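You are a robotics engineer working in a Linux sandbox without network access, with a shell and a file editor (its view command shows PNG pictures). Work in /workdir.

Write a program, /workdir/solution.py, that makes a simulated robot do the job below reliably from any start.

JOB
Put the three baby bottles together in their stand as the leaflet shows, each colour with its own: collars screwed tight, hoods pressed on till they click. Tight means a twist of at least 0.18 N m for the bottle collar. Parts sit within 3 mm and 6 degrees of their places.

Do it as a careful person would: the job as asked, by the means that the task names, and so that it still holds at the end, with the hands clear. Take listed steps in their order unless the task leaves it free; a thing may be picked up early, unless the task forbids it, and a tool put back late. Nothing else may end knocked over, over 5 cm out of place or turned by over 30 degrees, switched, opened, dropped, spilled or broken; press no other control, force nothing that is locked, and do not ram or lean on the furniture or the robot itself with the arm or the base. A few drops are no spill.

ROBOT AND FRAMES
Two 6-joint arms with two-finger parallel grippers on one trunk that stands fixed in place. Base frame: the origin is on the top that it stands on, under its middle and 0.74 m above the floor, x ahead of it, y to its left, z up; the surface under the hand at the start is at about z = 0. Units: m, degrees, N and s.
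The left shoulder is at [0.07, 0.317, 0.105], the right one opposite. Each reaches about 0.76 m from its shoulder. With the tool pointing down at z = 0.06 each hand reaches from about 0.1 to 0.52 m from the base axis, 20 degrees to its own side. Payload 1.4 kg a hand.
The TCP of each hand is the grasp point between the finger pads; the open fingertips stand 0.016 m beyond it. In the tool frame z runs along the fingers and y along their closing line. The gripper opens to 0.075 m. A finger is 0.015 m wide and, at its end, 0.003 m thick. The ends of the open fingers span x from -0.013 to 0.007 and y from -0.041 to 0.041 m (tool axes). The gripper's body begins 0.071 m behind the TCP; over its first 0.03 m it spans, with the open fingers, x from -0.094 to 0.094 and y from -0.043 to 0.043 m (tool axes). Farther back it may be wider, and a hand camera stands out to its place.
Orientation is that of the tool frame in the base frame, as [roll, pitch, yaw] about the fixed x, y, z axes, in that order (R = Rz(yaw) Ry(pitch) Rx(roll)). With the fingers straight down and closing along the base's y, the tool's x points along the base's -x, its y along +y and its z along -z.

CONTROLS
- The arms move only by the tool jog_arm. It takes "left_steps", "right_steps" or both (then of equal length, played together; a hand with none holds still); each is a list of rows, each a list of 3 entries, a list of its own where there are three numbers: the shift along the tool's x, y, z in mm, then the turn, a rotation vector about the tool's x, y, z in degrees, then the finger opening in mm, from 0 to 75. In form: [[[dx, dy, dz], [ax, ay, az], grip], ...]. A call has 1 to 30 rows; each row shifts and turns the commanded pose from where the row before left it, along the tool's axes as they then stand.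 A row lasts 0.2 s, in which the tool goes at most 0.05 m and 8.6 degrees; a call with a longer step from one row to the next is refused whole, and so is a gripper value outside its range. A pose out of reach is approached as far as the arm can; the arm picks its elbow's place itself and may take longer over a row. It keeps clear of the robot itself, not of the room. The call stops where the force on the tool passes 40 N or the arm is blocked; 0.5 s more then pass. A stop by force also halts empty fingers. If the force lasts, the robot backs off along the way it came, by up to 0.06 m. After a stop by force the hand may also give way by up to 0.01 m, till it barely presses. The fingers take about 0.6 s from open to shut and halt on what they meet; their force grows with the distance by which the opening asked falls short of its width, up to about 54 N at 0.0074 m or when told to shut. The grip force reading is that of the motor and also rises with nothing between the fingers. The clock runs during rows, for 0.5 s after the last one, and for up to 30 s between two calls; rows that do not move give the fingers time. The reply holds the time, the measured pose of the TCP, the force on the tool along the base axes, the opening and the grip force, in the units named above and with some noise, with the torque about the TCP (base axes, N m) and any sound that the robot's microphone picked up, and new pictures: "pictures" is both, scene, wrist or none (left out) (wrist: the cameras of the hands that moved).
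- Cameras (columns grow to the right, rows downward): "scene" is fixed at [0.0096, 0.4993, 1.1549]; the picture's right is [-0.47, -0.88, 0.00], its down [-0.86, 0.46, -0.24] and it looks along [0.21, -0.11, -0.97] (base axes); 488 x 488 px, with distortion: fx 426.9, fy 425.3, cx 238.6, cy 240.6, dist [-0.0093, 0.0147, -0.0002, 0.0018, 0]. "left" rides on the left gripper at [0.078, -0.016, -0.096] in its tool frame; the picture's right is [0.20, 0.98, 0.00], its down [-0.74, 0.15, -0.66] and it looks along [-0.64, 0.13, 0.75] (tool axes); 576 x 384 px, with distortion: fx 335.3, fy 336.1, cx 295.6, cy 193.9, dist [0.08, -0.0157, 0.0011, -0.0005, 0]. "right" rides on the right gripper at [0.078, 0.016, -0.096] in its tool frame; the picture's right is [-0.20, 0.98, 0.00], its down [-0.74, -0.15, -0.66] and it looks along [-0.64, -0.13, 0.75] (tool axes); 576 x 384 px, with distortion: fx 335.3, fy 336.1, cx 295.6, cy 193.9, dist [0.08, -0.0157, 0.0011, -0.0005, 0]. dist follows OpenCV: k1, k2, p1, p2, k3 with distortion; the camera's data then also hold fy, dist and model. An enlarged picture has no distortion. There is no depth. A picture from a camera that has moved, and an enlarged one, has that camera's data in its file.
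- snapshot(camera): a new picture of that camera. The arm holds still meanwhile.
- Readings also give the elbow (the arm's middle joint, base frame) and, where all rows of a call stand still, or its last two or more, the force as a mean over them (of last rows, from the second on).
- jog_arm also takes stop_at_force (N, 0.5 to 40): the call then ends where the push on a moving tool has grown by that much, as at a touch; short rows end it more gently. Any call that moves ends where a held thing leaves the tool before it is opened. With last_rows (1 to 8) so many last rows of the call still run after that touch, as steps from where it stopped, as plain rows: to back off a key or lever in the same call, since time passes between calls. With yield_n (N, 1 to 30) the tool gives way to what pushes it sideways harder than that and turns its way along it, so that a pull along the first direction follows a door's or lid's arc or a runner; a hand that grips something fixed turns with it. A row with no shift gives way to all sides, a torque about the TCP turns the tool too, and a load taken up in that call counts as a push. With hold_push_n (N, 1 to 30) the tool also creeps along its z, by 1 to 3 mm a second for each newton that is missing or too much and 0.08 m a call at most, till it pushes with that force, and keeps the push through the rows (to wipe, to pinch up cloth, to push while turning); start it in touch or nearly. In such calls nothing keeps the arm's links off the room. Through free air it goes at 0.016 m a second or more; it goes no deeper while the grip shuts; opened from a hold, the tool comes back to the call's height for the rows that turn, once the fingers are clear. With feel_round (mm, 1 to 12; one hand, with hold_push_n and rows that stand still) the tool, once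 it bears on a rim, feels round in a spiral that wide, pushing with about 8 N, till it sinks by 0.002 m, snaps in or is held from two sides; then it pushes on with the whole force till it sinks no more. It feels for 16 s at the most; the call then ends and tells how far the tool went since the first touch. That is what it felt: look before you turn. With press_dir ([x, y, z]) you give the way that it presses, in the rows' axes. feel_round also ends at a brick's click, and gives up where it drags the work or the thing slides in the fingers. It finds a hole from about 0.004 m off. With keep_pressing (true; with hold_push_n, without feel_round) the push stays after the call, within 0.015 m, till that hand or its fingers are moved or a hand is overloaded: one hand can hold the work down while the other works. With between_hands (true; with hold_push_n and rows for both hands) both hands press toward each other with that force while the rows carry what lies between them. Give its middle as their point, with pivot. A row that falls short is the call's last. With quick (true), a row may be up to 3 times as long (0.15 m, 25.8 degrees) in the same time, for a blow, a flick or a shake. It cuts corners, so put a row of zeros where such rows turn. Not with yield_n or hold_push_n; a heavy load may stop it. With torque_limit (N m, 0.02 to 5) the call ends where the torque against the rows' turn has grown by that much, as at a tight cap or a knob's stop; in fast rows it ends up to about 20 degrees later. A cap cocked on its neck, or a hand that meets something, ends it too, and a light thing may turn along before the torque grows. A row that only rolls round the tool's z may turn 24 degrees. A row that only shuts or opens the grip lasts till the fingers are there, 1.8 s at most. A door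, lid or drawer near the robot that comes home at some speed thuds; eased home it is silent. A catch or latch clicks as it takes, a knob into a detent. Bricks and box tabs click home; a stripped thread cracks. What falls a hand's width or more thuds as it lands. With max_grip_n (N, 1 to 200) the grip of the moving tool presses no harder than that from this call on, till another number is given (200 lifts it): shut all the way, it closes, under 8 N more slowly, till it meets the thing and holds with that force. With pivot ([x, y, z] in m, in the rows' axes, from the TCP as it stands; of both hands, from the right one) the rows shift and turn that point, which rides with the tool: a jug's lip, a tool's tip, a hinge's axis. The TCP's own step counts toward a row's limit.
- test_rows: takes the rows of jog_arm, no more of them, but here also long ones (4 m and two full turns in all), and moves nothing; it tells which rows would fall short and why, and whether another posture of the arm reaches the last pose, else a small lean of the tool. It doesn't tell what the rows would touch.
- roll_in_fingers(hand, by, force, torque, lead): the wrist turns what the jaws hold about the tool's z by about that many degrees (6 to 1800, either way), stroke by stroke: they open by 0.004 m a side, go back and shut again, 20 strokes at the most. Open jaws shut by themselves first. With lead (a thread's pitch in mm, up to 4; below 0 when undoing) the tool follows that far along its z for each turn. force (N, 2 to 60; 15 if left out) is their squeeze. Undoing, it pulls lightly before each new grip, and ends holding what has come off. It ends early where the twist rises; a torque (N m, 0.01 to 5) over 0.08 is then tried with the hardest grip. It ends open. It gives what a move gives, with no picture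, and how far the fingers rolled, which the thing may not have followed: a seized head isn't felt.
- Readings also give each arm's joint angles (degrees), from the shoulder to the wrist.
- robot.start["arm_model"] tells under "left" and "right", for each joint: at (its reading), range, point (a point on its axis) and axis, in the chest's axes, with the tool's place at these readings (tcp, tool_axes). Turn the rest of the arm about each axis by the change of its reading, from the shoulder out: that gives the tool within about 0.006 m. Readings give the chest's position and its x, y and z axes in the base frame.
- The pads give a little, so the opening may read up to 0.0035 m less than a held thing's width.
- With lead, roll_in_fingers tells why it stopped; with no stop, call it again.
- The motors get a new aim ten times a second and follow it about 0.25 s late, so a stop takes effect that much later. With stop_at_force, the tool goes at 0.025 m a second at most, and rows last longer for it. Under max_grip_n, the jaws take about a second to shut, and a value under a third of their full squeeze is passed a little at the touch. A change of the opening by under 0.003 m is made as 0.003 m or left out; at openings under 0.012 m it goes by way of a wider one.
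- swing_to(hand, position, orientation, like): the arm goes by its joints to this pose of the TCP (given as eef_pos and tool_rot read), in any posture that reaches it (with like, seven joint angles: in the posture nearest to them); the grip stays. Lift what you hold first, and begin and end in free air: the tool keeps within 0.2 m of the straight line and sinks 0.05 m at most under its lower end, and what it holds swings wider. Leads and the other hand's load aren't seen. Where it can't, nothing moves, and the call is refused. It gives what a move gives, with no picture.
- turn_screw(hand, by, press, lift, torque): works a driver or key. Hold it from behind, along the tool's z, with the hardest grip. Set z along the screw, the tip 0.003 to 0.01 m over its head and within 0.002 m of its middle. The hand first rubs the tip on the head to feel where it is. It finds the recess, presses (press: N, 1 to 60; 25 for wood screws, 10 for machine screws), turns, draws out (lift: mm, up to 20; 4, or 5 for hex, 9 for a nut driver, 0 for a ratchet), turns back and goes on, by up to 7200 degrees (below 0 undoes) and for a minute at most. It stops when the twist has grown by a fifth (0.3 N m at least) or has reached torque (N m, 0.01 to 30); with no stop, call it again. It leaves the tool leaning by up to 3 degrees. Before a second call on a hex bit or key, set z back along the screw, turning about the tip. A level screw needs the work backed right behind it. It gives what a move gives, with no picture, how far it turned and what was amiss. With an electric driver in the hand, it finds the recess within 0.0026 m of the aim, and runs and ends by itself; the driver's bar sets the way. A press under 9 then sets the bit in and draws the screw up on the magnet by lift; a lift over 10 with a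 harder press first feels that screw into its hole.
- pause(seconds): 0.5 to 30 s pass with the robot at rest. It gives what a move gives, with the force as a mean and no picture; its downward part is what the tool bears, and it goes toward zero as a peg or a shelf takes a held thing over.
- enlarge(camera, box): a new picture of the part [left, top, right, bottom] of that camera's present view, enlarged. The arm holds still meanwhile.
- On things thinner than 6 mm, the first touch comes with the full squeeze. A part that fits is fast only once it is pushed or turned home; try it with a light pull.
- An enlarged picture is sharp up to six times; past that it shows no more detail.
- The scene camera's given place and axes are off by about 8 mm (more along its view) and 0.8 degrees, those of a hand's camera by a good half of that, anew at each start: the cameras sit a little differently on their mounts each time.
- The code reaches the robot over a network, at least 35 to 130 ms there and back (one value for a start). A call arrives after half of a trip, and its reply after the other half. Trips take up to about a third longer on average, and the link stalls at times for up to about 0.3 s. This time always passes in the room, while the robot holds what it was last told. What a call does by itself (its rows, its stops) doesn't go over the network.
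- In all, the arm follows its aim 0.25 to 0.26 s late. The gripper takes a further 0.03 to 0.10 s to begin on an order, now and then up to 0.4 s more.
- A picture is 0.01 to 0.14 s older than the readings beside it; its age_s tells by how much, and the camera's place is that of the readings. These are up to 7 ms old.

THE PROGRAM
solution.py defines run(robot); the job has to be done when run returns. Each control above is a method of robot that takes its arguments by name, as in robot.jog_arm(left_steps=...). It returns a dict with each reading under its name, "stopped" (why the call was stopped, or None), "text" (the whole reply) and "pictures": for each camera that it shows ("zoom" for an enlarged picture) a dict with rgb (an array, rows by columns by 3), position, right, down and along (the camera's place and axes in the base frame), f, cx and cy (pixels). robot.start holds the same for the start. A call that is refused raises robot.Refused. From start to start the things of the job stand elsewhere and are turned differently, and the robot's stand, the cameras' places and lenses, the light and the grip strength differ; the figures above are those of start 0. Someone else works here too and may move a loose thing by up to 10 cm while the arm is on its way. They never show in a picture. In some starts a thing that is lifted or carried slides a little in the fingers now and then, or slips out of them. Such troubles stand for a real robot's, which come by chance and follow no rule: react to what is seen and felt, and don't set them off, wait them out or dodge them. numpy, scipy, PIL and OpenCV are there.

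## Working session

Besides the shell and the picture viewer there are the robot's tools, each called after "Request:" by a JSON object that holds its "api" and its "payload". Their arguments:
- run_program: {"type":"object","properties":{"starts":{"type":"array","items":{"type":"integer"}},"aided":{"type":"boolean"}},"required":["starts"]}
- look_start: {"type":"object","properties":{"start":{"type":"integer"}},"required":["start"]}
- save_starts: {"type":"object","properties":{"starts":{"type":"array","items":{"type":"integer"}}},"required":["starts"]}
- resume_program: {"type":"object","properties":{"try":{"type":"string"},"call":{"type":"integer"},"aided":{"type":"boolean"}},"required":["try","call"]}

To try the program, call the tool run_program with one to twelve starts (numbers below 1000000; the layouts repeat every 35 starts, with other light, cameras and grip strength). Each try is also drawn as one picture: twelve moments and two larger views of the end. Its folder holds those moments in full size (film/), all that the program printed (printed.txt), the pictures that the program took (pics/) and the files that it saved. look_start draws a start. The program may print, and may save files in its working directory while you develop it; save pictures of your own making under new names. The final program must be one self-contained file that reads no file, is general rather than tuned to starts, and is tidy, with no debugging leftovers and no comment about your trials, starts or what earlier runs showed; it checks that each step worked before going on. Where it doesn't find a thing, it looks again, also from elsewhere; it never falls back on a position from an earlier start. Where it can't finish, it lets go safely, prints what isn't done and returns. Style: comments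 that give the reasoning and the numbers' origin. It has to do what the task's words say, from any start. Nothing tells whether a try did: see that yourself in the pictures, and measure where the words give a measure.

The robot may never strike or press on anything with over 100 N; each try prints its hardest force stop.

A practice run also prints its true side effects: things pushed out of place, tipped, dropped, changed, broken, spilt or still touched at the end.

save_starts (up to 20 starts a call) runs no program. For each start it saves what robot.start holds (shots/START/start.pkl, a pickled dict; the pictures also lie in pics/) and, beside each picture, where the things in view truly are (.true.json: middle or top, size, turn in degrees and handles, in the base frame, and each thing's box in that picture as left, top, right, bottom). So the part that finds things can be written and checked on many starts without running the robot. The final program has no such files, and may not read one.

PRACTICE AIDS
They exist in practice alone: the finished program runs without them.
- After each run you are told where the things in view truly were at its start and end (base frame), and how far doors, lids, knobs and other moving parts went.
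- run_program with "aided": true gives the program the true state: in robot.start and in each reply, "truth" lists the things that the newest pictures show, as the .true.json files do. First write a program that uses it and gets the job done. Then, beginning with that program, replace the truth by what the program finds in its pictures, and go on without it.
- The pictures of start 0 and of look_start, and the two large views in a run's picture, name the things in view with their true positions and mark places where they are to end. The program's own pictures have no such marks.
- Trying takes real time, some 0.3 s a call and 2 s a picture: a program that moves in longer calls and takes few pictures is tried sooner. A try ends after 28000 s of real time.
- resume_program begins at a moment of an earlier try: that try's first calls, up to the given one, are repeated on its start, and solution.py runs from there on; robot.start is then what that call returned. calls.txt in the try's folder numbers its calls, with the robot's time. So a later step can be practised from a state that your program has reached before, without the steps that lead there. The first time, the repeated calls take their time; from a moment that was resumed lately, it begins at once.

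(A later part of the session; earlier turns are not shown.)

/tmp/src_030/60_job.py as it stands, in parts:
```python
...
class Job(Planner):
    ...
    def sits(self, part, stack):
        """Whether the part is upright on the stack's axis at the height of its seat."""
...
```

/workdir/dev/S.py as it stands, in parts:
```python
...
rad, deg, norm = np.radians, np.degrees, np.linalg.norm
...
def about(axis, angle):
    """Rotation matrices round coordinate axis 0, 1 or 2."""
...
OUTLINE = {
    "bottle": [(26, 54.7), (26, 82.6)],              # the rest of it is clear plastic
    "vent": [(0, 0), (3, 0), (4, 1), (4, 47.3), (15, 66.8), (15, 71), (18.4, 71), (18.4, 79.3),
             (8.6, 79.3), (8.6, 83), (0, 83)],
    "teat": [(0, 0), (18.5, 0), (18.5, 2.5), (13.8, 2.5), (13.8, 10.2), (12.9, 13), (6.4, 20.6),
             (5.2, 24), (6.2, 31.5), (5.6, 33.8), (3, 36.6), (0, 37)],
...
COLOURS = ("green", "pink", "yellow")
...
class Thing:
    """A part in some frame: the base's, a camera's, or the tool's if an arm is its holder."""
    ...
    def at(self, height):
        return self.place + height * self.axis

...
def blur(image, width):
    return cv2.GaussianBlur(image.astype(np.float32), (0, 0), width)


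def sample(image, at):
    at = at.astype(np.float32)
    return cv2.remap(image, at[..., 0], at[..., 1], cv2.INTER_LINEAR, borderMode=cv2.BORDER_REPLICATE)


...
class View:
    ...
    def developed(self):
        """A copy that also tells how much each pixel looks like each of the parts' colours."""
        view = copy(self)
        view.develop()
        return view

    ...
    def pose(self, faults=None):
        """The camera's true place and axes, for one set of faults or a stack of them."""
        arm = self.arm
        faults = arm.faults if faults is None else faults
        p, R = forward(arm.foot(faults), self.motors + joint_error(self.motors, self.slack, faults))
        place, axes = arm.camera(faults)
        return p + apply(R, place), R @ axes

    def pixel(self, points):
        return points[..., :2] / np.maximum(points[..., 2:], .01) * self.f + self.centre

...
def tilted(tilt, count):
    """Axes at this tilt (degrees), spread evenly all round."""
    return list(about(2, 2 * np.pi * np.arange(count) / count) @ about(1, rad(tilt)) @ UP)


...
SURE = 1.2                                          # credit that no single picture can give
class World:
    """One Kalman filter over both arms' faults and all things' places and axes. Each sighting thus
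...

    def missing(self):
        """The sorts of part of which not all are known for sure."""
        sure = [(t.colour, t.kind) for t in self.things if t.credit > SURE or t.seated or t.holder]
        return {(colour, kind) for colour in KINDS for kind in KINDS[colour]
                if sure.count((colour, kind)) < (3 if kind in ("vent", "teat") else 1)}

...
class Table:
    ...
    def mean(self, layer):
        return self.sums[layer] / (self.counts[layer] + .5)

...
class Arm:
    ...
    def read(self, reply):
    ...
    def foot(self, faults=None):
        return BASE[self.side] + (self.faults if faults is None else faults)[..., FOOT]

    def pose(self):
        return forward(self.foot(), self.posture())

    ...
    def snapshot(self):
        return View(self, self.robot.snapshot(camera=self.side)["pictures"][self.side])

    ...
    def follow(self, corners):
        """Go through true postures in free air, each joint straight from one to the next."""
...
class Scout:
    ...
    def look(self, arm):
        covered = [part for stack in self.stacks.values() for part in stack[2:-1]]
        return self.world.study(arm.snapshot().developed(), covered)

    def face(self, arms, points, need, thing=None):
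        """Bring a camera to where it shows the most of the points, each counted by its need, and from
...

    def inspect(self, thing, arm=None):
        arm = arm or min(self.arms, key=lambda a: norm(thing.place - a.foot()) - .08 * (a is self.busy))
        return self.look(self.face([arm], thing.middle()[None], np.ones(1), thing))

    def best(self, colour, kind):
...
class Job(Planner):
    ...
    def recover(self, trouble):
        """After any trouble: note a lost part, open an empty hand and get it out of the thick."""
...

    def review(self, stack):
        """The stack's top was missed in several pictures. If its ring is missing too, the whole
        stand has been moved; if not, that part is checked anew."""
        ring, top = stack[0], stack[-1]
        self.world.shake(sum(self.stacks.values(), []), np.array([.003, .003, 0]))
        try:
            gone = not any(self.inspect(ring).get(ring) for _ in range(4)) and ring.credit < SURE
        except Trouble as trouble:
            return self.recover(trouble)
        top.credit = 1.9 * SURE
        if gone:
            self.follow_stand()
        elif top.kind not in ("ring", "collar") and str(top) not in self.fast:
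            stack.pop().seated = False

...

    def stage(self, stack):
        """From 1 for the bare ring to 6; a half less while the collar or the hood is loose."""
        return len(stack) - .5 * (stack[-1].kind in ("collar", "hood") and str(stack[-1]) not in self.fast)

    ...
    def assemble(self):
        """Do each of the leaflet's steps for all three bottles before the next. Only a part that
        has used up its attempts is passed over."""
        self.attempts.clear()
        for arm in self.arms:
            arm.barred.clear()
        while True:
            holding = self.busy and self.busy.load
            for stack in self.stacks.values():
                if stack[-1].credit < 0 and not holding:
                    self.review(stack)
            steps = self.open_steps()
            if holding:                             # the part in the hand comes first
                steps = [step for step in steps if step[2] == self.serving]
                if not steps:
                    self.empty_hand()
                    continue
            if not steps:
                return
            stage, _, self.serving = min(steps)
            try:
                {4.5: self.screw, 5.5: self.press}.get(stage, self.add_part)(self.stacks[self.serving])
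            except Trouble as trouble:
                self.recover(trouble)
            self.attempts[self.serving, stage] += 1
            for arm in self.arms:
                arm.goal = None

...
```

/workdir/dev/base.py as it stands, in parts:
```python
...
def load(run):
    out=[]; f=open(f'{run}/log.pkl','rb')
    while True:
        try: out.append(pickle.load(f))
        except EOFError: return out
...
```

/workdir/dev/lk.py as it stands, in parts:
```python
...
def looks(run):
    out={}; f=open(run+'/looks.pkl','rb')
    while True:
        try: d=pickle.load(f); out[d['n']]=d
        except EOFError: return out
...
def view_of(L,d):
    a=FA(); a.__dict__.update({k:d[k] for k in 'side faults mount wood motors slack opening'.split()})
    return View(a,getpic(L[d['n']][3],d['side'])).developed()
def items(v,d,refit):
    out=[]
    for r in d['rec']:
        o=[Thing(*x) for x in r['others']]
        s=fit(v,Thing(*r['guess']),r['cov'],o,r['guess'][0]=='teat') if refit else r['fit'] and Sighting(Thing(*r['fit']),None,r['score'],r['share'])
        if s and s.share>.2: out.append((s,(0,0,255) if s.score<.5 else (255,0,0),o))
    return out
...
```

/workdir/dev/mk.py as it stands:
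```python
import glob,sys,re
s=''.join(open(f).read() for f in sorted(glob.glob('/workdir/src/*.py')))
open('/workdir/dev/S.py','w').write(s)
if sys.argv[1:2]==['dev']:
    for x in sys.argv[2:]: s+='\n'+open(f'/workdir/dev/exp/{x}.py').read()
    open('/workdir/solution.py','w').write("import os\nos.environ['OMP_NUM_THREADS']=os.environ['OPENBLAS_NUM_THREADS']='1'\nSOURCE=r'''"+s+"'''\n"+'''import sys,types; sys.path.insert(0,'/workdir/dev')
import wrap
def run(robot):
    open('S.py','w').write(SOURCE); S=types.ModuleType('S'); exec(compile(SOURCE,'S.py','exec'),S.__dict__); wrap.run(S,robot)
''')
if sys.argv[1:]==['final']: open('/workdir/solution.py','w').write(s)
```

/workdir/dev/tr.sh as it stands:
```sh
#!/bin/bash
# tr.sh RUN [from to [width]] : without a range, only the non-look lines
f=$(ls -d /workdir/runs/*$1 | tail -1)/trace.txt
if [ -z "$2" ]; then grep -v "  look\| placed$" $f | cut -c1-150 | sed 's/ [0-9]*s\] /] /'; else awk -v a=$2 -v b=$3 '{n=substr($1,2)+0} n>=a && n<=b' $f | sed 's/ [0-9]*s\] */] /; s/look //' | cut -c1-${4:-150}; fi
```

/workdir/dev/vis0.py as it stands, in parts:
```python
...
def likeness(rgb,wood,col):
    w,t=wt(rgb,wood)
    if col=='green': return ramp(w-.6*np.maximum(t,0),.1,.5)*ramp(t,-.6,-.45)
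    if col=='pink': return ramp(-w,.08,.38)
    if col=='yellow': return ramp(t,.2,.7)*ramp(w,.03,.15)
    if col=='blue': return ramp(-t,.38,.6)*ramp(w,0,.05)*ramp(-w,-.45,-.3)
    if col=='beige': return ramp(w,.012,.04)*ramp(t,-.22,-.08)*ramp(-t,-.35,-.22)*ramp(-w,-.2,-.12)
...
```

```bash
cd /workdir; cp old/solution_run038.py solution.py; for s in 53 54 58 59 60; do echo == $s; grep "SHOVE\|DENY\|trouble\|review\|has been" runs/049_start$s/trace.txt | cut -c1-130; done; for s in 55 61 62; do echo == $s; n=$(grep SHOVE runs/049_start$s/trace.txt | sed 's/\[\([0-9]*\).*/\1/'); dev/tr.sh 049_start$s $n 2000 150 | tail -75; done
```

```text
== 53
[215 449s] trouble: the left arm was stopped in row 6 (left hand): the held thing left the tool; the commanded pose is now the mea
[341 642s] DENY teat forgotten
[341 642s] trouble: the beige teat does not sit in its place
[378 713s] trouble: the left arm was stopped in row 18 (left hand): the held thing left the tool; the commanded pose is now the me
[446 832s] SHOVE green collar [-0.04  0.    0.  ] -3.361980583223722
[448 835s] trouble: the beige teat is no longer where it was
[452 841s] trouble: the beige teat is no longer where it was
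[463 856s] review beige teat  [0.3  0.06 0.01]
[471 871s] the stand has been moved
[485 920s] review beige teat done [0.33 0.06 0.01]
[495 943s] trouble: the grip on the pink collar failed at 0 mm
== 54
[292 542s] DENY teat forgotten
[292 542s] trouble: the beige teat does not sit in its place
[406 738s] SHOVE yellow collar [-0.04 -0.01  0.  ] 6.111937233240807
[408 744s] trouble: the beige teat is no longer where it was
[412 750s] trouble: the beige teat is no longer where it was
[424 768s] review beige teat  [0.26 0.15 0.01]
[433 789s] the stand has been moved
[445 835s] review beige teat done [0.3  0.17 0.01]
== 58
[230 466s] DENY vent forgotten
[230 466s] trouble: the blue vent does not sit in its place
[400 741s] SHOVE pink collar [0.01 0.01 0.  ] -2.0839484010598963
[402 744s] trouble: the beige teat is no longer where it was
[408 752s] trouble: the beige teat is no longer where it was
[423 776s] review beige teat  [0.39 0.08 0.01]
[427 789s] review blue vent done [0.38 0.07 0.01]
== 59
[141 284s] SHOVE pink bottle [0.03 0.01 0.  ] -3.2841709403236767
[147 292s] trouble: the pink ring is no longer where it was
[151 297s] trouble: the pink ring is no longer where it was
[160 311s] review pink ring  [0.25 0.09 0.01]
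[168 328s] the stand has been moved
[180 353s] review pink ring done [0.22 0.08 0.01]
[272 498s] DENY vent 
[272 498s] trouble: the blue vent does not sit in its place
== 60
[113 253s] trouble: the left arm was stopped in row 7 (left hand): the held thing left the tool; the commanded pose is now the mea
[195 382s] SHOVE blue vent [-0.03  0.01  0.  ] -1.1437389395634134
[201 390s] trouble: the green bottle is no longer where it was
[205 395s] trouble: the green bottle is no longer where it was
[213 410s] review green bottle  [ 0.28 -0.08  0.01]
[221 426s] the stand has been moved
[244 477s] review green bottle done [ 0.32 -0.09  0.01]
[362 672s] DENY teat 
[362 672s] trouble: the beige teat does not sit in its place
[409 768s] trouble: the left arm was stopped in row 9 (left hand): the held thing left the tool; the commanded pose is now the mea
[490 901s] trouble: the fingers do not get down round the green collar
== 55
[332] l  watch<pick bt*85/8 e(-2.4,1.2,4.4) t0/0 yr82/5 gr80/6 pr81/5 gb79/10 pb78/9 yb82/5
[332] put beige teat lean 14 open 0.0099 q [ 2. -1. 96. 70. -0. -2.]
[332] SHOVE beige teat [0.02 0.   0.  ] -6.220618316436026
[334] l  watch<line_up bt*81/8 e(1.0,1.0,-0.3) t2/1 bv1/4? bv1/6! e(23.8,6.0,-0.7) t1/0 bt90/7
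[334] trouble: the blue vent is no longer where it was
[335] put beige teat lean 14 open 0.0099 q [ 2.  5. 90. 72.  6. 28.]
[337] l  watch<line_up bt*76/8 e(1.7,0.8,-0.1) t1/2 gr6/3? pr50/5? bv0/3? bv1/6! e(23.8,5.9,-0.7) t1/0 gb7/10! pb65/6 bt86/10 bt92/10
[337] trouble: the blue vent is no longer where it was
[338] set_down beige teat
[340] l  watch<set_down bt*79/8 e(-1.4,0.3,1.8) t2/1 gh85/10 ph90/7 yc89/7 pc83/10 gr17/6! pr80/5 pb72/5 bt76/3 gb22/9!
[344] let_go off [0.   0.   0.14] F [-0.6  0.   2.5] stopped in row 3 (left hand): the force on the too
[347] l  set_down gh87/10 ph89/7 yc89/7 pc85/10 pr79/4 gr13/6! bt75/3 bt85/10 e(-2.1,1.5,1.5) t1/0 gb18/10!
[347] review blue vent  [0.36 0.32 0.01]
[349] l  inspect<<genexpr> gh85/4 yr60/7! pc86/6 pr77/7 gr86/7! pb65/10 yb26/8! bt92/3 bt89/10 gb45/10!
[351] l  inspect<<genexpr> bv4/4? bt73/10 yb0/5! gb11/10!
[353] l  inspect<<genexpr> yr4/6! yb6/10!
[355] l  inspect<<genexpr> yr7/6! gr81/4 bv18/3? e(19.0,5.6,-0.6) t1/0 pb84/3 bt83/10 yb1/10! gb80/10!
[355] the stand has been moved
[357] l  find<follow_stand gh84/3 bt79/10 bt67/10 e(-2.3,1.5,1.7) t1/0 +blue vent[0.34 0.31 0.11]
[360] l  find<follow_stand bv59/10 bt87/5 bt87/10 e(-2.5,1.5,1.7) t1/0 +beige teat[0.4  0.15 0.14] +beige teat[0.37 0.36 0.01] +blue vent[0.36 0.34 0.
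[362] l  find<follow_stand bt80/10 e(-2.3,1.4,1.4) t1/0 bt86/10 bt29/6! -beige teat
[364] l  find<follow_stand bv42/10! bv0/7! bt74/10 bt77/10 e(-2.3,1.3,1.4) t0/0 +blue vent[0.34 0.33 0.11] -blue vent -blue vent
[366] l  find<follow_stand gh83/10 yc84/3 pc85/3 bt93/5 e(-2.3,1.4,1.5) t0/0 bt79/10 +green bottle[0.36 0.22 0.09] +pink bottle[0.39 0.14 0.09]
[368] l  inspect<find gh85/10 ph83/6 yc92/10 pc80/5 yh87/3 bt79/6 bt91/5 pb71/10 gb79/10
[370] l  inspect<find gh84/5 ph66/7 pc86/9 bt90/5 bt84/8 e(-2.3,1.4,1.5) t0/0 bt84/10 pb65/10
[372] l  inspect<find bt90/4 pb64/10
[374] l  inspect<find gr86/6 bt80/10 bt90/10 gb75/8 pb66/10 +yellow bottle[0.33 0.31 0.08]
[376] l  inspect<find gh82/10 ph82/5 yc91/10 pc79/10 gr75/6 bt81/10 e(-2.4,1.4,1.5) t1/0 bt81/10 gb65/9 pb64/10
[378] l  inspect<find gr77/6 bv41/3? bv3/3? bt86/4 bt74/4 e(-2.3,1.4,1.5) t0/0 bt86/10 gb27/10! pb59/10 yb63/10
[380] l  inspect<find gr78/5 bv51/3 bv43/4? bt85/10 bt82/8 pb67/10 yb48/7! gb43/10!
[382] l  inspect<find gh82/10 ph81/8 yc79/6 pc71/10 bt82/10 pb65/10
[384] l  inspect<find gh81/10 pc80/3 bt89/6 e(-2.3,1.4,1.6) t0/0 bt79/10 pb65/10 gb62/5
[386] l  inspect<find pc83/7 bt84/10 pb71/10
[388] l  inspect<find gr82/6 bv14/6! bt82/10 bt88/10 pb64/10 yb80/10 gb67/10 -blue vent
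[390] l  inspect<find bt90/4 pb65/10
[392] l  inspect<find gr87/6 bt86/9 bt86/10 yb82/10 pb69/10 gb71/10
[394] l  inspect<find gh86/10 ph83/3 pc86/10 bt84/5 bt74/10 e(-2.3,1.4,1.5) t0/0 bt81/10 yb79/5 pb60/10
[396] l  inspect<find gr78/6 bv42/3? bt86/4 bt71/4 e(-2.4,1.4,1.5) t0/0 bt83/10 yb64/10 gb26/10! pb58/10
[398] l  inspect<find gr77/5 bv51/3 bt87/10 bt80/8 yb47/7! pb65/10 gb28/10! +blue vent[0.35 0.31 0.11]
[400] l  inspect<find gh83/9 ph83/8 yc80/6 pc75/10 bt81/10 pb65/10
[402] l  inspect<find gh82/10 pc81/3 bt89/6 e(-2.4,1.4,1.6) t0/0 bt76/10 pb64/10 gb61/5
[404] l  inspect<find pc84/7 bt85/10 pb70/10
[406] l  inspect<find gr85/6 bv50/3 bt83/10 bt88/10 yb80/10 pb64/10 gb65/10
[408] l  inspect<find bt91/5 pb67/10
[410] l  inspect<find gr88/6 bv72/6 bt87/9 bt86/10 yb82/10 pb66/10 gb72/10
[412] l  inspect<find gh87/10 ph83/3 pc84/10 bt76/5 bt74/10 e(-2.4,1.4,1.6) t0/0 bt80/10 yb79/4 pb60/10
[414] l  inspect<find gr71/6 bv40/3? bt83/4 bt76/4 e(-2.4,1.4,1.5) t0/0 bt88/10 yb62/10 pb59/10 gb28/10!
[416] l  inspect<find gr76/5 bv52/3 bv84/9 bt87/10 bt75/9 yb50/7 pb68/10 gb29/10!
[418] l  inspect<find gh86/5 ph67/8 pc88/10 bt92/6 bt88/10 e(-2.4,1.4,1.5) t0/0 bt84/10 pb61/10
[420] l  inspect<find gh82/10 bt81/8 e(-2.4,1.4,1.5) t0/0 bt81/10 pb66/10 gb60/5
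[422] l  inspect<find pc84/7 bt82/10 pb70/10
[424] l  inspect<find gr87/6 bv48/3? bt80/10 bt87/10 yb81/10 pb65/10 gb67/10
[426] l  inspect<find bt90/5 pb64/10
[428] l  inspect<find gr85/6 bv71/6 bt88/9 bt86/10 yb82/10 pb69/10 gb71/10
[428] trouble: no pink bottle found
[430] not done: the green bottle, from fitting the teat on
[430] not done: the pink bottle, from fitting the collar on
[430] not done: the yellow bottle, from fitting the teat on
== 61
[174] l  watch<pick yb*94/8 e(-1.5,0.0,2.7) t91/90
[174] put yellow bottle lean 65 open 0.0507 q [-22.  10. 126.  -3.  51.  35.]
[174] SHOVE yellow bottle [ 0.02 -0.02  0.  ] -2.604429251155504
[176] l  watch<line_up yb*93/9 e(0.8,0.8,-1.7) t1/0 pc71/7 gb18/3?
[178] l  watch<line_up yb*92/8 e(0.3,0.5,-1.8) t0/2 yc92/5 pc67/7 gb37/5?
[180] l  watch<line_up yb*94/8 e(0.3,0.2,-1.0) t0/2 yc89/5 pc65/8 gb15/6!
[180] trouble: the yellow ring is no longer where it was
[181] back_out [0.41 0.02 0.1 ]
[182] back_out [0.41 0.02 0.15]
[182] put yellow bottle lean 65 open 0.0507 q [-24.  15. 119.  -4.  49.  33.]
[184] l  watch<line_up yb*94/8 e(0.3,0.5,-1.2) t0/1 ph85/4 gb51/4
[184] trouble: the yellow ring is no longer where it was
[185] back_out [0.41 0.03 0.13]
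[186] back_out [0.41 0.03 0.18]
[186] set_down yellow bottle
[188] l  watch<set_down yb*96/8 e(-1.1,-1.2,1.3) t89/89 gr34/4? bv67/5 yr2/6! bt93/3
[190] let_go off [0. 0. 0.] F [1.3 1.3 4.7] 
[193] l  set_down gr31/4? bv66/4 yr3/4! bt95/4 yb96/10 e(-1.7,-0.8,1.6) t90/90
[193] review yellow ring  [0.42 0.02 0.01]
[195] l  inspect<<genexpr> gr10/7! pr6/6! gc22/3? yc76/7 ph92/10 yh92/10 pc60/10 yr6/10! pb2/10! gb4/10!
[197] l  inspect<<genexpr> bv36/6? yr1/10! bt79/10
[199] l  inspect<<genexpr> gr3/6! yr3/10! bt93/10 bt86/10 yb85/10 e(-1.5,-0.7,1.1) t91/90
[202] l  inspect<<genexpr> yc81/10 gr41/5? yr2/10! yb86/4 e(-1.4,-0.7,1.0) t91/90 pb7/7! gb4/10!
[202] the stand has been moved
[204] l  find<follow_stand yb88/6 e(-1.3,-0.6,1.2) t91/90
[206] l  find<follow_stand yc88/10
[208] l  find<follow_stand bv64/4 bv57/9 bt89/10 bt88/10 yb83/10 e(-1.4,-0.6,1.1) t91/90 +green bottle[ 0.33 -0.01  0.07] +yellow ring[0.41 0.04 0.01]
[210] l  inspect<find gc77/7 yc70/10 ph93/10 yr85/10 gb65/10 +pink ring[ 0.26 -0.07  0.02]
[212] l  find<follow_stand gc70/10 yc85/3 gh87/5 ph85/10 gr61/6 yr80/6 pr38/10! gb51/10 -pink ring
[214] l  find<follow_stand gc79/10 yc73/3 gr85/6 yr86/10 yb93/8 e(-1.5,-0.6,1.1) t91/90 gb69/9
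[216] l  find<follow_stand gc54/10 yc80/10 ph89/10 yh92/10 pc76/9
[218] l  find<follow_stand gc70/10 yc72/10 ph82/10 yr82/3 gr82/6 yb88/10 e(-1.5,-0.7,1.1) t91/90 gb69/10
[220] l  find<follow_stand gc60/10 yc79/10 gh90/10 ph74/6 pc84/10 yr55/8 gr72/6 gb77/7
[222] l  find<follow_stand gc85/10 yr77/10 gr81/6 bt87/10 yb82/10 e(-1.5,-0.7,1.0) t91/90 gb47/10!
[224] l  find<follow_stand gc77/10 yc80/9 ph87/4 gr73/6 bt74/5 gb49/10!
[226] l  find<follow_stand yr73/10 gr77/3 yb87/5 e(-1.5,-0.7,1.1) t91/90 gb51/5
[228] l  find<follow_stand bv92/10 bv88/10 bt94/10 bt90/6 yb89/8 e(-1.4,-0.7,1.1) t91/90
[230] l  find<follow_stand gc70/10 yc84/10 gh85/10 ph84/6 yh86/10
[232] l  find<follow_stand bv94/5 bv86/3
[234] l  find<follow_stand bv54/6 bv82/7 bt85/10 bt84/10
[236] l  find<follow_stand gc78/10 gh88/6 ph86/9 yh87/10 gr81/6 bt89/10 gb56/8
[238] l  find<follow_stand bv49/7! bv73/9 yr80/7 gr85/6 bt93/10 bt87/10 yb82/10 e(-1.4,-0.7,1.1) t91/90 gb78/10
[240] l  find<follow_stand gc83/10 yc83/10 gh79/5 ph86/10 pc74/10
[242] l  find<follow_stand gc64/10 yc87/3 gh85/10 ph89/10 yh89/6 pc70/6
[244] l  find<follow_stand bv89/10
[246] l  find<follow_stand bv72/10
[249] r  find<follow_stand gh91/10 ph91/3 pc85/4
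[251] r  find<follow_stand yc80/9 gh86/8 ph88/10 yh87/3 pc86/10
[253] r  find<follow_stand gc64/5 yc96/4 gh88/10 ph90/6 yh90/5
[255] r  find<follow_stand bv91/10 bv72/5 bt91/10 yb97/6 e(-1.4,-0.7,1.1) t91/90
[257] r  find<follow_stand yh91/10
[260] r  find<follow_stand bv65/10 yr84/10 bt87/9
[262] r  find<follow_stand bv93/10 bt95/10 yb96/10 e(-1.4,-0.7,1.2) t91/90
[264] r  find<follow_stand yc92/9 ph85/6 pc85/10
[266] r  find<follow_stand gc94/3 gr6/6! yb80/10 e(-1.4,-0.7,1.1) t91/90 gb14/5!
[269] l  find<follow_stand bv94/10
[271] l  find<follow_stand bv89/10
[273] l  find<follow_stand gc75/10 gh85/4 yh88/7
[273] trouble: no pink bottle found
[275] not done: the green bottle, from fitting the vent on
[275] not done: the pink bottle, from fitting the vent on
[275] not done: the yellow bottle, from fitting the bottle on
== 62
[298] r  check<pick bv76/8 bv62/5 bt89/8 gb79/8 e(0.1,-2.0,-1.2) t1/0
[301] r  check<pick bv78/3 bv53/4 gb95/10 e(0.2,-1.9,-1.3) t1/0
[305] r  watch<pick gb*95/9 e(1.1,-1.7,-1.1) t1/0 bv77/10 bv97/3
[305] put green bottle lean 20 open 0.0512 q [ 35.  -2. 115.  48.   9.  25.]
[307] r  watch<line_up gb*94/9 e(1.3,-1.7,-0.1) t1/0 yr82/3 bt88/10 yb80/3
[309] r  watch<line_up gb*92/9 e(1.1,-1.6,0.2) t0/1 yr87/3 bt95/5
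[311] r  watch<line_up gb*91/9 e(0.6,-1.2,-0.0) t0/1 yr86/3 bt89/4
[313] let_go off [-1.93 -4.36  0.06] F [-4.  -2.9  6.7] 
[316] r  sitting<accept bt84/7 yb82/7 gb65/7 e(1.0,-0.5,0.3) t1/0
[318] r  inspect<sitting bv86/9 pr76/7! gr83/6? yr77/6 bt85/10 yb67/8 gb61/10 e(0.8,-1.1,-0.4) t1/0 pb49/9!
[320] r  inspect<sitting gr75/6 gc88/10 bt94/10 yb70/8 gb67/10 e(0.7,-1.3,-0.3) t2/0
[320] sits False [-1.11 -5.38 -0.28] tilt 1.7
[320] trouble: the green bottle does not sit in its place
[322] r  sitting<accept gr72/6? gc87/10 bt92/10 yb70/8 gb65/10 e(0.6,-1.4,-0.3) t2/0
[324] r  inspect<sitting bv82/10 bv58/10 gr91/6 yr88/6 pr25/6? bt94/10 yb80/10 gb76/10 e(0.8,-1.5,-0.5) t2/0
[326] r  inspect<sitting gr77/6 gc77/4 pr49/4? yb34/5? gb56/10 e(0.8,-1.5,-0.5) t2/0 pb37/10!
[326] sits False [-0.92 -4.88 -0.35] tilt 1.8
[326] grip green bottle [ 0.33 -0.14  0.08] axis [0.02 0.02 1.  ] right lean 10 h 68 q [ 32.   8. 105.  62.   7.  41.] 2.2s
[328] r  check<pick gc88/3 pc94/10 yc86/10 gh91/8 ph96/3 yb84/8 gb66/9 e(0.6,-1.6,-0.4) t2/0
[331] r  check<pick gr53/6 pc93/6 yc82/10 gb81/10 e(0.7,-1.4,-0.5) t2/0
[335] r  watch<pick gb*95/9 e(2.5,-0.2,0.7) t1/1 gr87/3 gc89/3 pc95/10 yc83/10 gh91/10 ph96/3
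[335] put green bottle lean 10 open 0.051 q [ 32.   7. 105.  62.   8.  53.]
[337] r  watch<line_up gb*92/9 e(2.7,-0.4,0.3) t1/0 gr84/3 gc91/6 pc95/5 yc86/10 ph92/10
[339] r  watch<line_up gb*90/9 e(1.8,-0.0,0.5) t0/1 gr85/4 gc90/5 pc93/3 yc89/10 ph93/10
[341] r  watch<line_up gb*90/9 e(1.2,0.5,0.5) t0/1 gr85/4 gc91/5 yc87/10 ph95/9
[343] let_go off [-0.53 -2.29  0.5 ] F [-0.5 -0.9  4.2] 
[346] r  sitting<accept gc86/8 yc80/8 ph93/7 yb78/8 gb72/10 e(1.7,-0.0,0.7) t2/0
[348] r  inspect<sitting gr78/5 yr77/5 yc80/9 pr71/4? yb59/10 gb76/10 e(2.0,-0.5,-0.2) t1/0
[350] r  inspect<sitting gr76/6 yr73/3 yc88/10 yb69/10 gb67/9 e(2.2,-0.1,-0.2) t2/0
[350] sits True [ 0.46 -2.34 -0.1 ] tilt 1.6
[350] green bottle placed
[350] review pink bottle  [ 0.25 -0.1   0.01]
[352] r  inspect<<genexpr> bv86/10 bv96/3 gr89/6 yr92/4 gc85/3 pr84/6! bt88/8 gb71/10 e(1.9,-1.2,-0.3) t1/0 pb77/10!
[354] r  inspect<<genexpr> yr67/5 pr60/4? yb67/7 pb65/10!
[356] r  inspect<<genexpr> bv89/5 bv93/10 bv96/10 pr61/4? bt94/10 bt77/10 pb71/10!
[358] r  inspect<<genexpr> gr85/6 yr86/5 gc79/10 pc85/4 yc83/10 pr81/6! yb76/3 gb80/8 e(2.1,-0.7,-0.4) t1/0 pb50/7!
[358] the stand has been moved
[360] r  find<follow_stand gc81/5 yc74/10
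[362] r  find<follow_stand pc94/6 yc90/4
[364] r  find<follow_stand bv75/10 bv70/10 bt94/10 bt94/3 +green bottle[ 0.32 -0.15  0.08] +pink ring[ 0.24 -0.11  0.02]
[366] r  inspect<find gc77/4 pr56/6 bt97/3 gb58/10
[369] r  find<follow_stand gr79/5 pr44/10! gb30/9! e(1.7,-1.2,-0.6) t0/0 -pink ring
[371] r  find<follow_stand bv87/10 bv94/3 gr89/6 bt86/8 gb73/10 e(1.7,-1.0,-0.6) t0/0
[373] r  find<follow_stand bv86/3 bv94/10 bv87/10 gr81/4 bt96/9 gb52/10 e(1.9,-0.6,-0.9) t1/0 +yellow bottle[ 0.4  -0.17  0.09]
[375] r  find<follow_stand bv91/4 bv90/7 bv96/9 gr85/3 bt95/8 gb78/7 e(2.0,-0.5,-0.9) t1/0 yb83/8
[377] r  find<follow_stand gr83/6 bt94/10 gb68/10 e(1.9,-0.5,-0.9) t1/0 yb82/10
[379] r  find<follow_stand bv72/10 bv74/7 bv92/6 bt97/10 bt86/9
[381] r  find<follow_stand gc75/10 pc89/10 yc95/10 gr81/6 gb78/4 e(1.8,-0.5,-0.9) t1/0 yb73/5
[383] r  find<follow_stand bv78/10 bv65/10 yc94/3 gr90/6 bt95/10 gb80/10 e(1.8,-0.5,-1.0) t1/0 yb85/4
[385] r  find<follow_stand gc77/8 yc81/7 yh87/5 gh88/10 ph83/10
[387] r  find<follow_stand bv78/10 bv86/9 bv69/10 bt96/10 bt87/10
[389] r  find<follow_stand bv90/9 bv89/7 bt92/10
[391] r  find<follow_stand gc66/7 yc77/10 yh93/3 gr84/4 yb59/9
[393] r  find<follow_stand bv83/10 bv93/8 bt91/4
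[395] r  find<follow_stand gc89/7 pc83/6 yc88/10 gr83/6 gb58/10 e(1.8,-0.4,-1.0) t1/0 yb79/7
[397] r  find<follow_stand yh73/10
[399] r  find<follow_stand pc93/10 yc95/10 yh91/4 gh93/5 ph97/4
[401] r  find<follow_stand pc86/10 gh91/10 ph84/10
[403] r  find<follow_stand bv97/8 bt83/10
[405] r  find<follow_stand bv79/10 gr6/5!
[407] r  find<follow_stand 
[409] r  find<follow_stand bv93/3 bv95/10 bv97/8 bt81/7
[411] r  find<follow_stand bv87/9 bv79/10 bt90/10 bt89/10
[413] r  find<follow_stand bv86/10 bt84/10
[415] r  find<follow_stand gc86/10 yh86/6
[417] r  find<follow_stand gh87/10
[419] r  find<follow_stand gr83/5 gb42/6! e(1.7,-0.4,-1.0) t1/0 yb63/10
[421] r  find<follow_stand yh82/4 ph85/6
[424] l  find<follow_stand bt91/10
[426] l  find<follow_stand yh80/10
[428] l  find<follow_stand bv98/7 bt94/7 bt81/10
[428] trouble: no pink bottle found
[430] not done: the green bottle, from fitting the vent on
[430] not done: the pink bottle, from fitting the vent on
[430] not done: the yellow bottle, from fitting the vent on
```

```bash
cd /workdir; grep -n "inspect(" src/*.py; cat > /tmp/e3.py <<'E'
import sys; sys.path.insert(0,'dev'); from ed import *
s=open('src/60_job.py').read()
a=s.index('    def review(self, stack):'); b=s.index('    def stage(self, stack):')
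s=s[:a]+'''    def review(self, stack):
        """The stack's top was missed in several pictures. The whole stand may have been moved, so it is
        sought anew; or only that part, so it has to prove again that it sits."""
        stacks, top = list(self.stacks.values()), stack[-1]
        self.world.follow(stacks, [self.near(ring).snapshot().developed() for ring, *_ in stacks])
        for ring, *_ in stacks:
            self.inspect(ring)
        if top.kind not in ("ring", "collar") and str(top) not in self.fast:
            stack.pop().seated = False

'''+s[b:]
open('src/60_job.py','w').write(s)
sub('60','''            for stack in self.stacks.values():
                if stack[-1].credit < 0 and not holding:
                    self.review(stack)
''','''            try:
                for stack in self.stacks.values():
                    if stack[-1].credit < 0 and not holding:
                        self.review(stack)
            except Trouble as trouble:
                self.recover(trouble)
''')
sub('50','''    def inspect(self, thing, arm=None):
        arm = arm or min(self.arms, key=lambda a: norm(thing.place - a.foot()) - .08 * (a is self.busy))
        return self.look(self.face([arm], thing.middle()[None], np.ones(1), thing))
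''','''    def near(self, thing):
        arm = min(self.arms, key=lambda a: norm(thing.place - a.foot()) - .08 * (a is self.busy))
        return self.face([arm], thing.middle()[None], np.ones(1), thing)

    def inspect(self, thing):
        return self.look(self.near(thing))
''')
sub('30','''    def missing(self):
''','''    def follow(self, stacks, views):
        """Slide and turn the stand, with all that is in it, to where the views show the most of its colours."""
        parts, middle = sum(stacks, []), np.mean([stack[0].place for stack in stacks], 0)
        ticks, turns, merit = np.arange(-.08, .081, .004), about(2, rad(np.arange(-24, 25, 3))), 0
        middles = middle + np.stack(np.meshgrid(ticks, ticks, [0]), -1).reshape(-1, 3)
        for part in (part for part in parts if part.colour in COLOURS):
            r, h = np.array(OUTLINE[part.kind]).T / 1000            # two circles just inside its skin
            points = np.concatenate([part.at(height) + (r.max() - .002) * np.array(tilted(90, 10))
                                     for height in (h.min() + .003, h.max() - .003)])
            moved = (middles[:, None, None] + (points - middle) @ turns.swapaxes(1, 2)).reshape(-1, len(points), 3)
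            for view in views:
                p, R = view.pose()
                like = blur(view.likeness[part.colour], 2) * ~view.fingers
                merit += sample(like, view.pixel((moved - p) @ R)).sum(1)
        i, j = divmod(merit.argmax(), len(turns))
        for part in parts:
            part.place, part.credit = middles[i] + turns[j] @ (part.place - middle), 1.9 * SURE
        for stack in stacks:
            self.shake(stack, np.array([.003, .003, 0]))

    def missing(self):
''')
E
python3 /tmp/e3.py; python3 dev/mk.py
cat > dev/foll.py <<'E'
"offline test of World.follow on logged review looks"
import sys,time; sys.path.insert(0,'/workdir/dev')
from lk import *
import S
class W:
    def shake(self,*a): pass
for run in sorted(sum([glob.glob(f'/workdir/runs/{r}_*') for r in sys.argv[1:]],[])):
    L=load(run); K=looks(run)
    st=[t for n,name,k,d in L for t in d.get('truth') or [] if t['name']=='bottle stand'][-1]
    ns=sorted(n for n,d in K.items() if 'review' in d['where'][:3] and 'follow_stand' not in d['where'])
    groups=[]
    for n in ns:
        if groups and n-groups[-1][-1]<4 and len(groups[-1])<3: groups[-1].append(n)
        elif not groups or n-groups[-1][-1]>8: groups.append([n])
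    for g in groups:
        th=[Thing(*t[0]) for t in K[g[0]]['things'] if t[2]]
        stacks=[[r]+[t for t in th if t is not r and norm((t.place-r.place)[:2])<.03] for r in th if r.kind=='ring']
        def err():
            c=np.array(st['centre'][:2]); u=np.array([np.cos(rad(st['yaw'])),np.sin(rad(st['yaw']))]); true=[c+k*.0878*u for k in(-1,0,1)]
            return [round(1000*min(norm(s[0].place[:2]-t) for t in true)) for s in stacks]
        e0=err(); t=time.time(); S.World.follow(W(),stacks,[view_of(L,K[n]) for n in g])
        print(run[-11:],g,[len(s) for s in stacks],e0,'->',err(),f'{time.time()-t:.1f}s',flush=True)
    del L
E
python3 dev/foll.py 046 049
```

```text
src/50_job.py:79:    def inspect(self, thing, arm=None):
src/50_job.py:155:            score = self.inspect(part).get(part)
src/60_job.py:379:            score = (self.inspect(part) if attempt or not self.busy else self.look(self.busy)).get(part)
src/60_job.py:584:            gone = not any(self.inspect(ring).get(ring) for _ in range(4)) and ring.credit < SURE
046_start18 [500, 502, 504] [4, 4, 4] [42, 47, 48] -> [2, 4, 2] 0.6s
046_start19 [230] [3, 2, 2] [2, 2, 1] -> [2, 2, 1] 0.3s
046_start19 [454] [5, 4, 4] [8, 17, 2] -> [1, 1, 2] 0.3s
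046_start19 [542, 544, 546] [5, 4, 4] [7, 17, 2] -> [2, 2, 2] 0.7s
046_start20 [506, 508, 510] [5, 4, 4] [26, 33, 28] -> [4, 2, 3] 0.7s
046_start21 [345, 347, 349] [3, 3, 3] [24, 24, 24] -> [4, 5, 4] 0.6s
046_start22 [714, 716] [6, 5, 6] [5, 10, 7] -> [6, 5, 8] 0.7s
046_start22 [771, 774, 776] [6, 6, 6] [6, 3, 12] -> [6, 4, 8] 1.2s
046_start23 [288, 290, 292] [2, 1, 2] [45, 39, 53] -> [1, 1, 2] 0.5s
046_start24 [377, 379, 381] [4, 4, 4] [20, 25, 20] -> [6, 6, 6] 0.6s
046_start24 [390, 392] [3, 4, 4] [10, 19, 4] -> [4, 4, 4] 0.4s
/046_start4 [254, 256, 258] [2, 1, 1] [37, 38, 37] -> [4, 4, 3] 0.4s
049_start53 [465, 467, 469] [4, 4, 4] [38, 41, 36] -> [2, 2, 1] 0.6s
049_start54 [427, 429, 431] [5, 4, 5] [42, 44, 43] -> [4, 3, 4] 0.8s
049_start55 [349, 351, 353] [3, 3, 4] [19, 10, 1] -> [3, 3, 3] 0.6s
049_start58 [427] [4, 4, 5] [2, 5, 2] -> [2, 5, 2] 0.3s
049_start59 [162, 164, 166] [2, 1, 1] [33, 32, 34] -> [1, 1, 1] 0.4s
049_start60 [215, 217, 219] [2, 2, 2] [37, 38, 39] -> [7, 6, 7] 0.6s
049_start61 [195, 197, 199] [2, 2, 1] [26, 23, 30] -> [1, 2, 0] 0.5s
049_start62 [270] [2, 1, 1] [13, 6, 4] -> [6, 4, 2] 0.1s
049_start62 [352, 354, 356] [2, 2, 2] [9, 2, 3] -> [1, 2, 6] 0.5s
```

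```bash
cd /workdir; rm -rf old/src_ctx15a; cp -r src old/src_ctx15a; rm -f runs/048_*/log.pkl; rm -rf runs/046_*/pics runs/049_*/pics; python3 dev/mk.py dev shove
```

```text
(no output)
```

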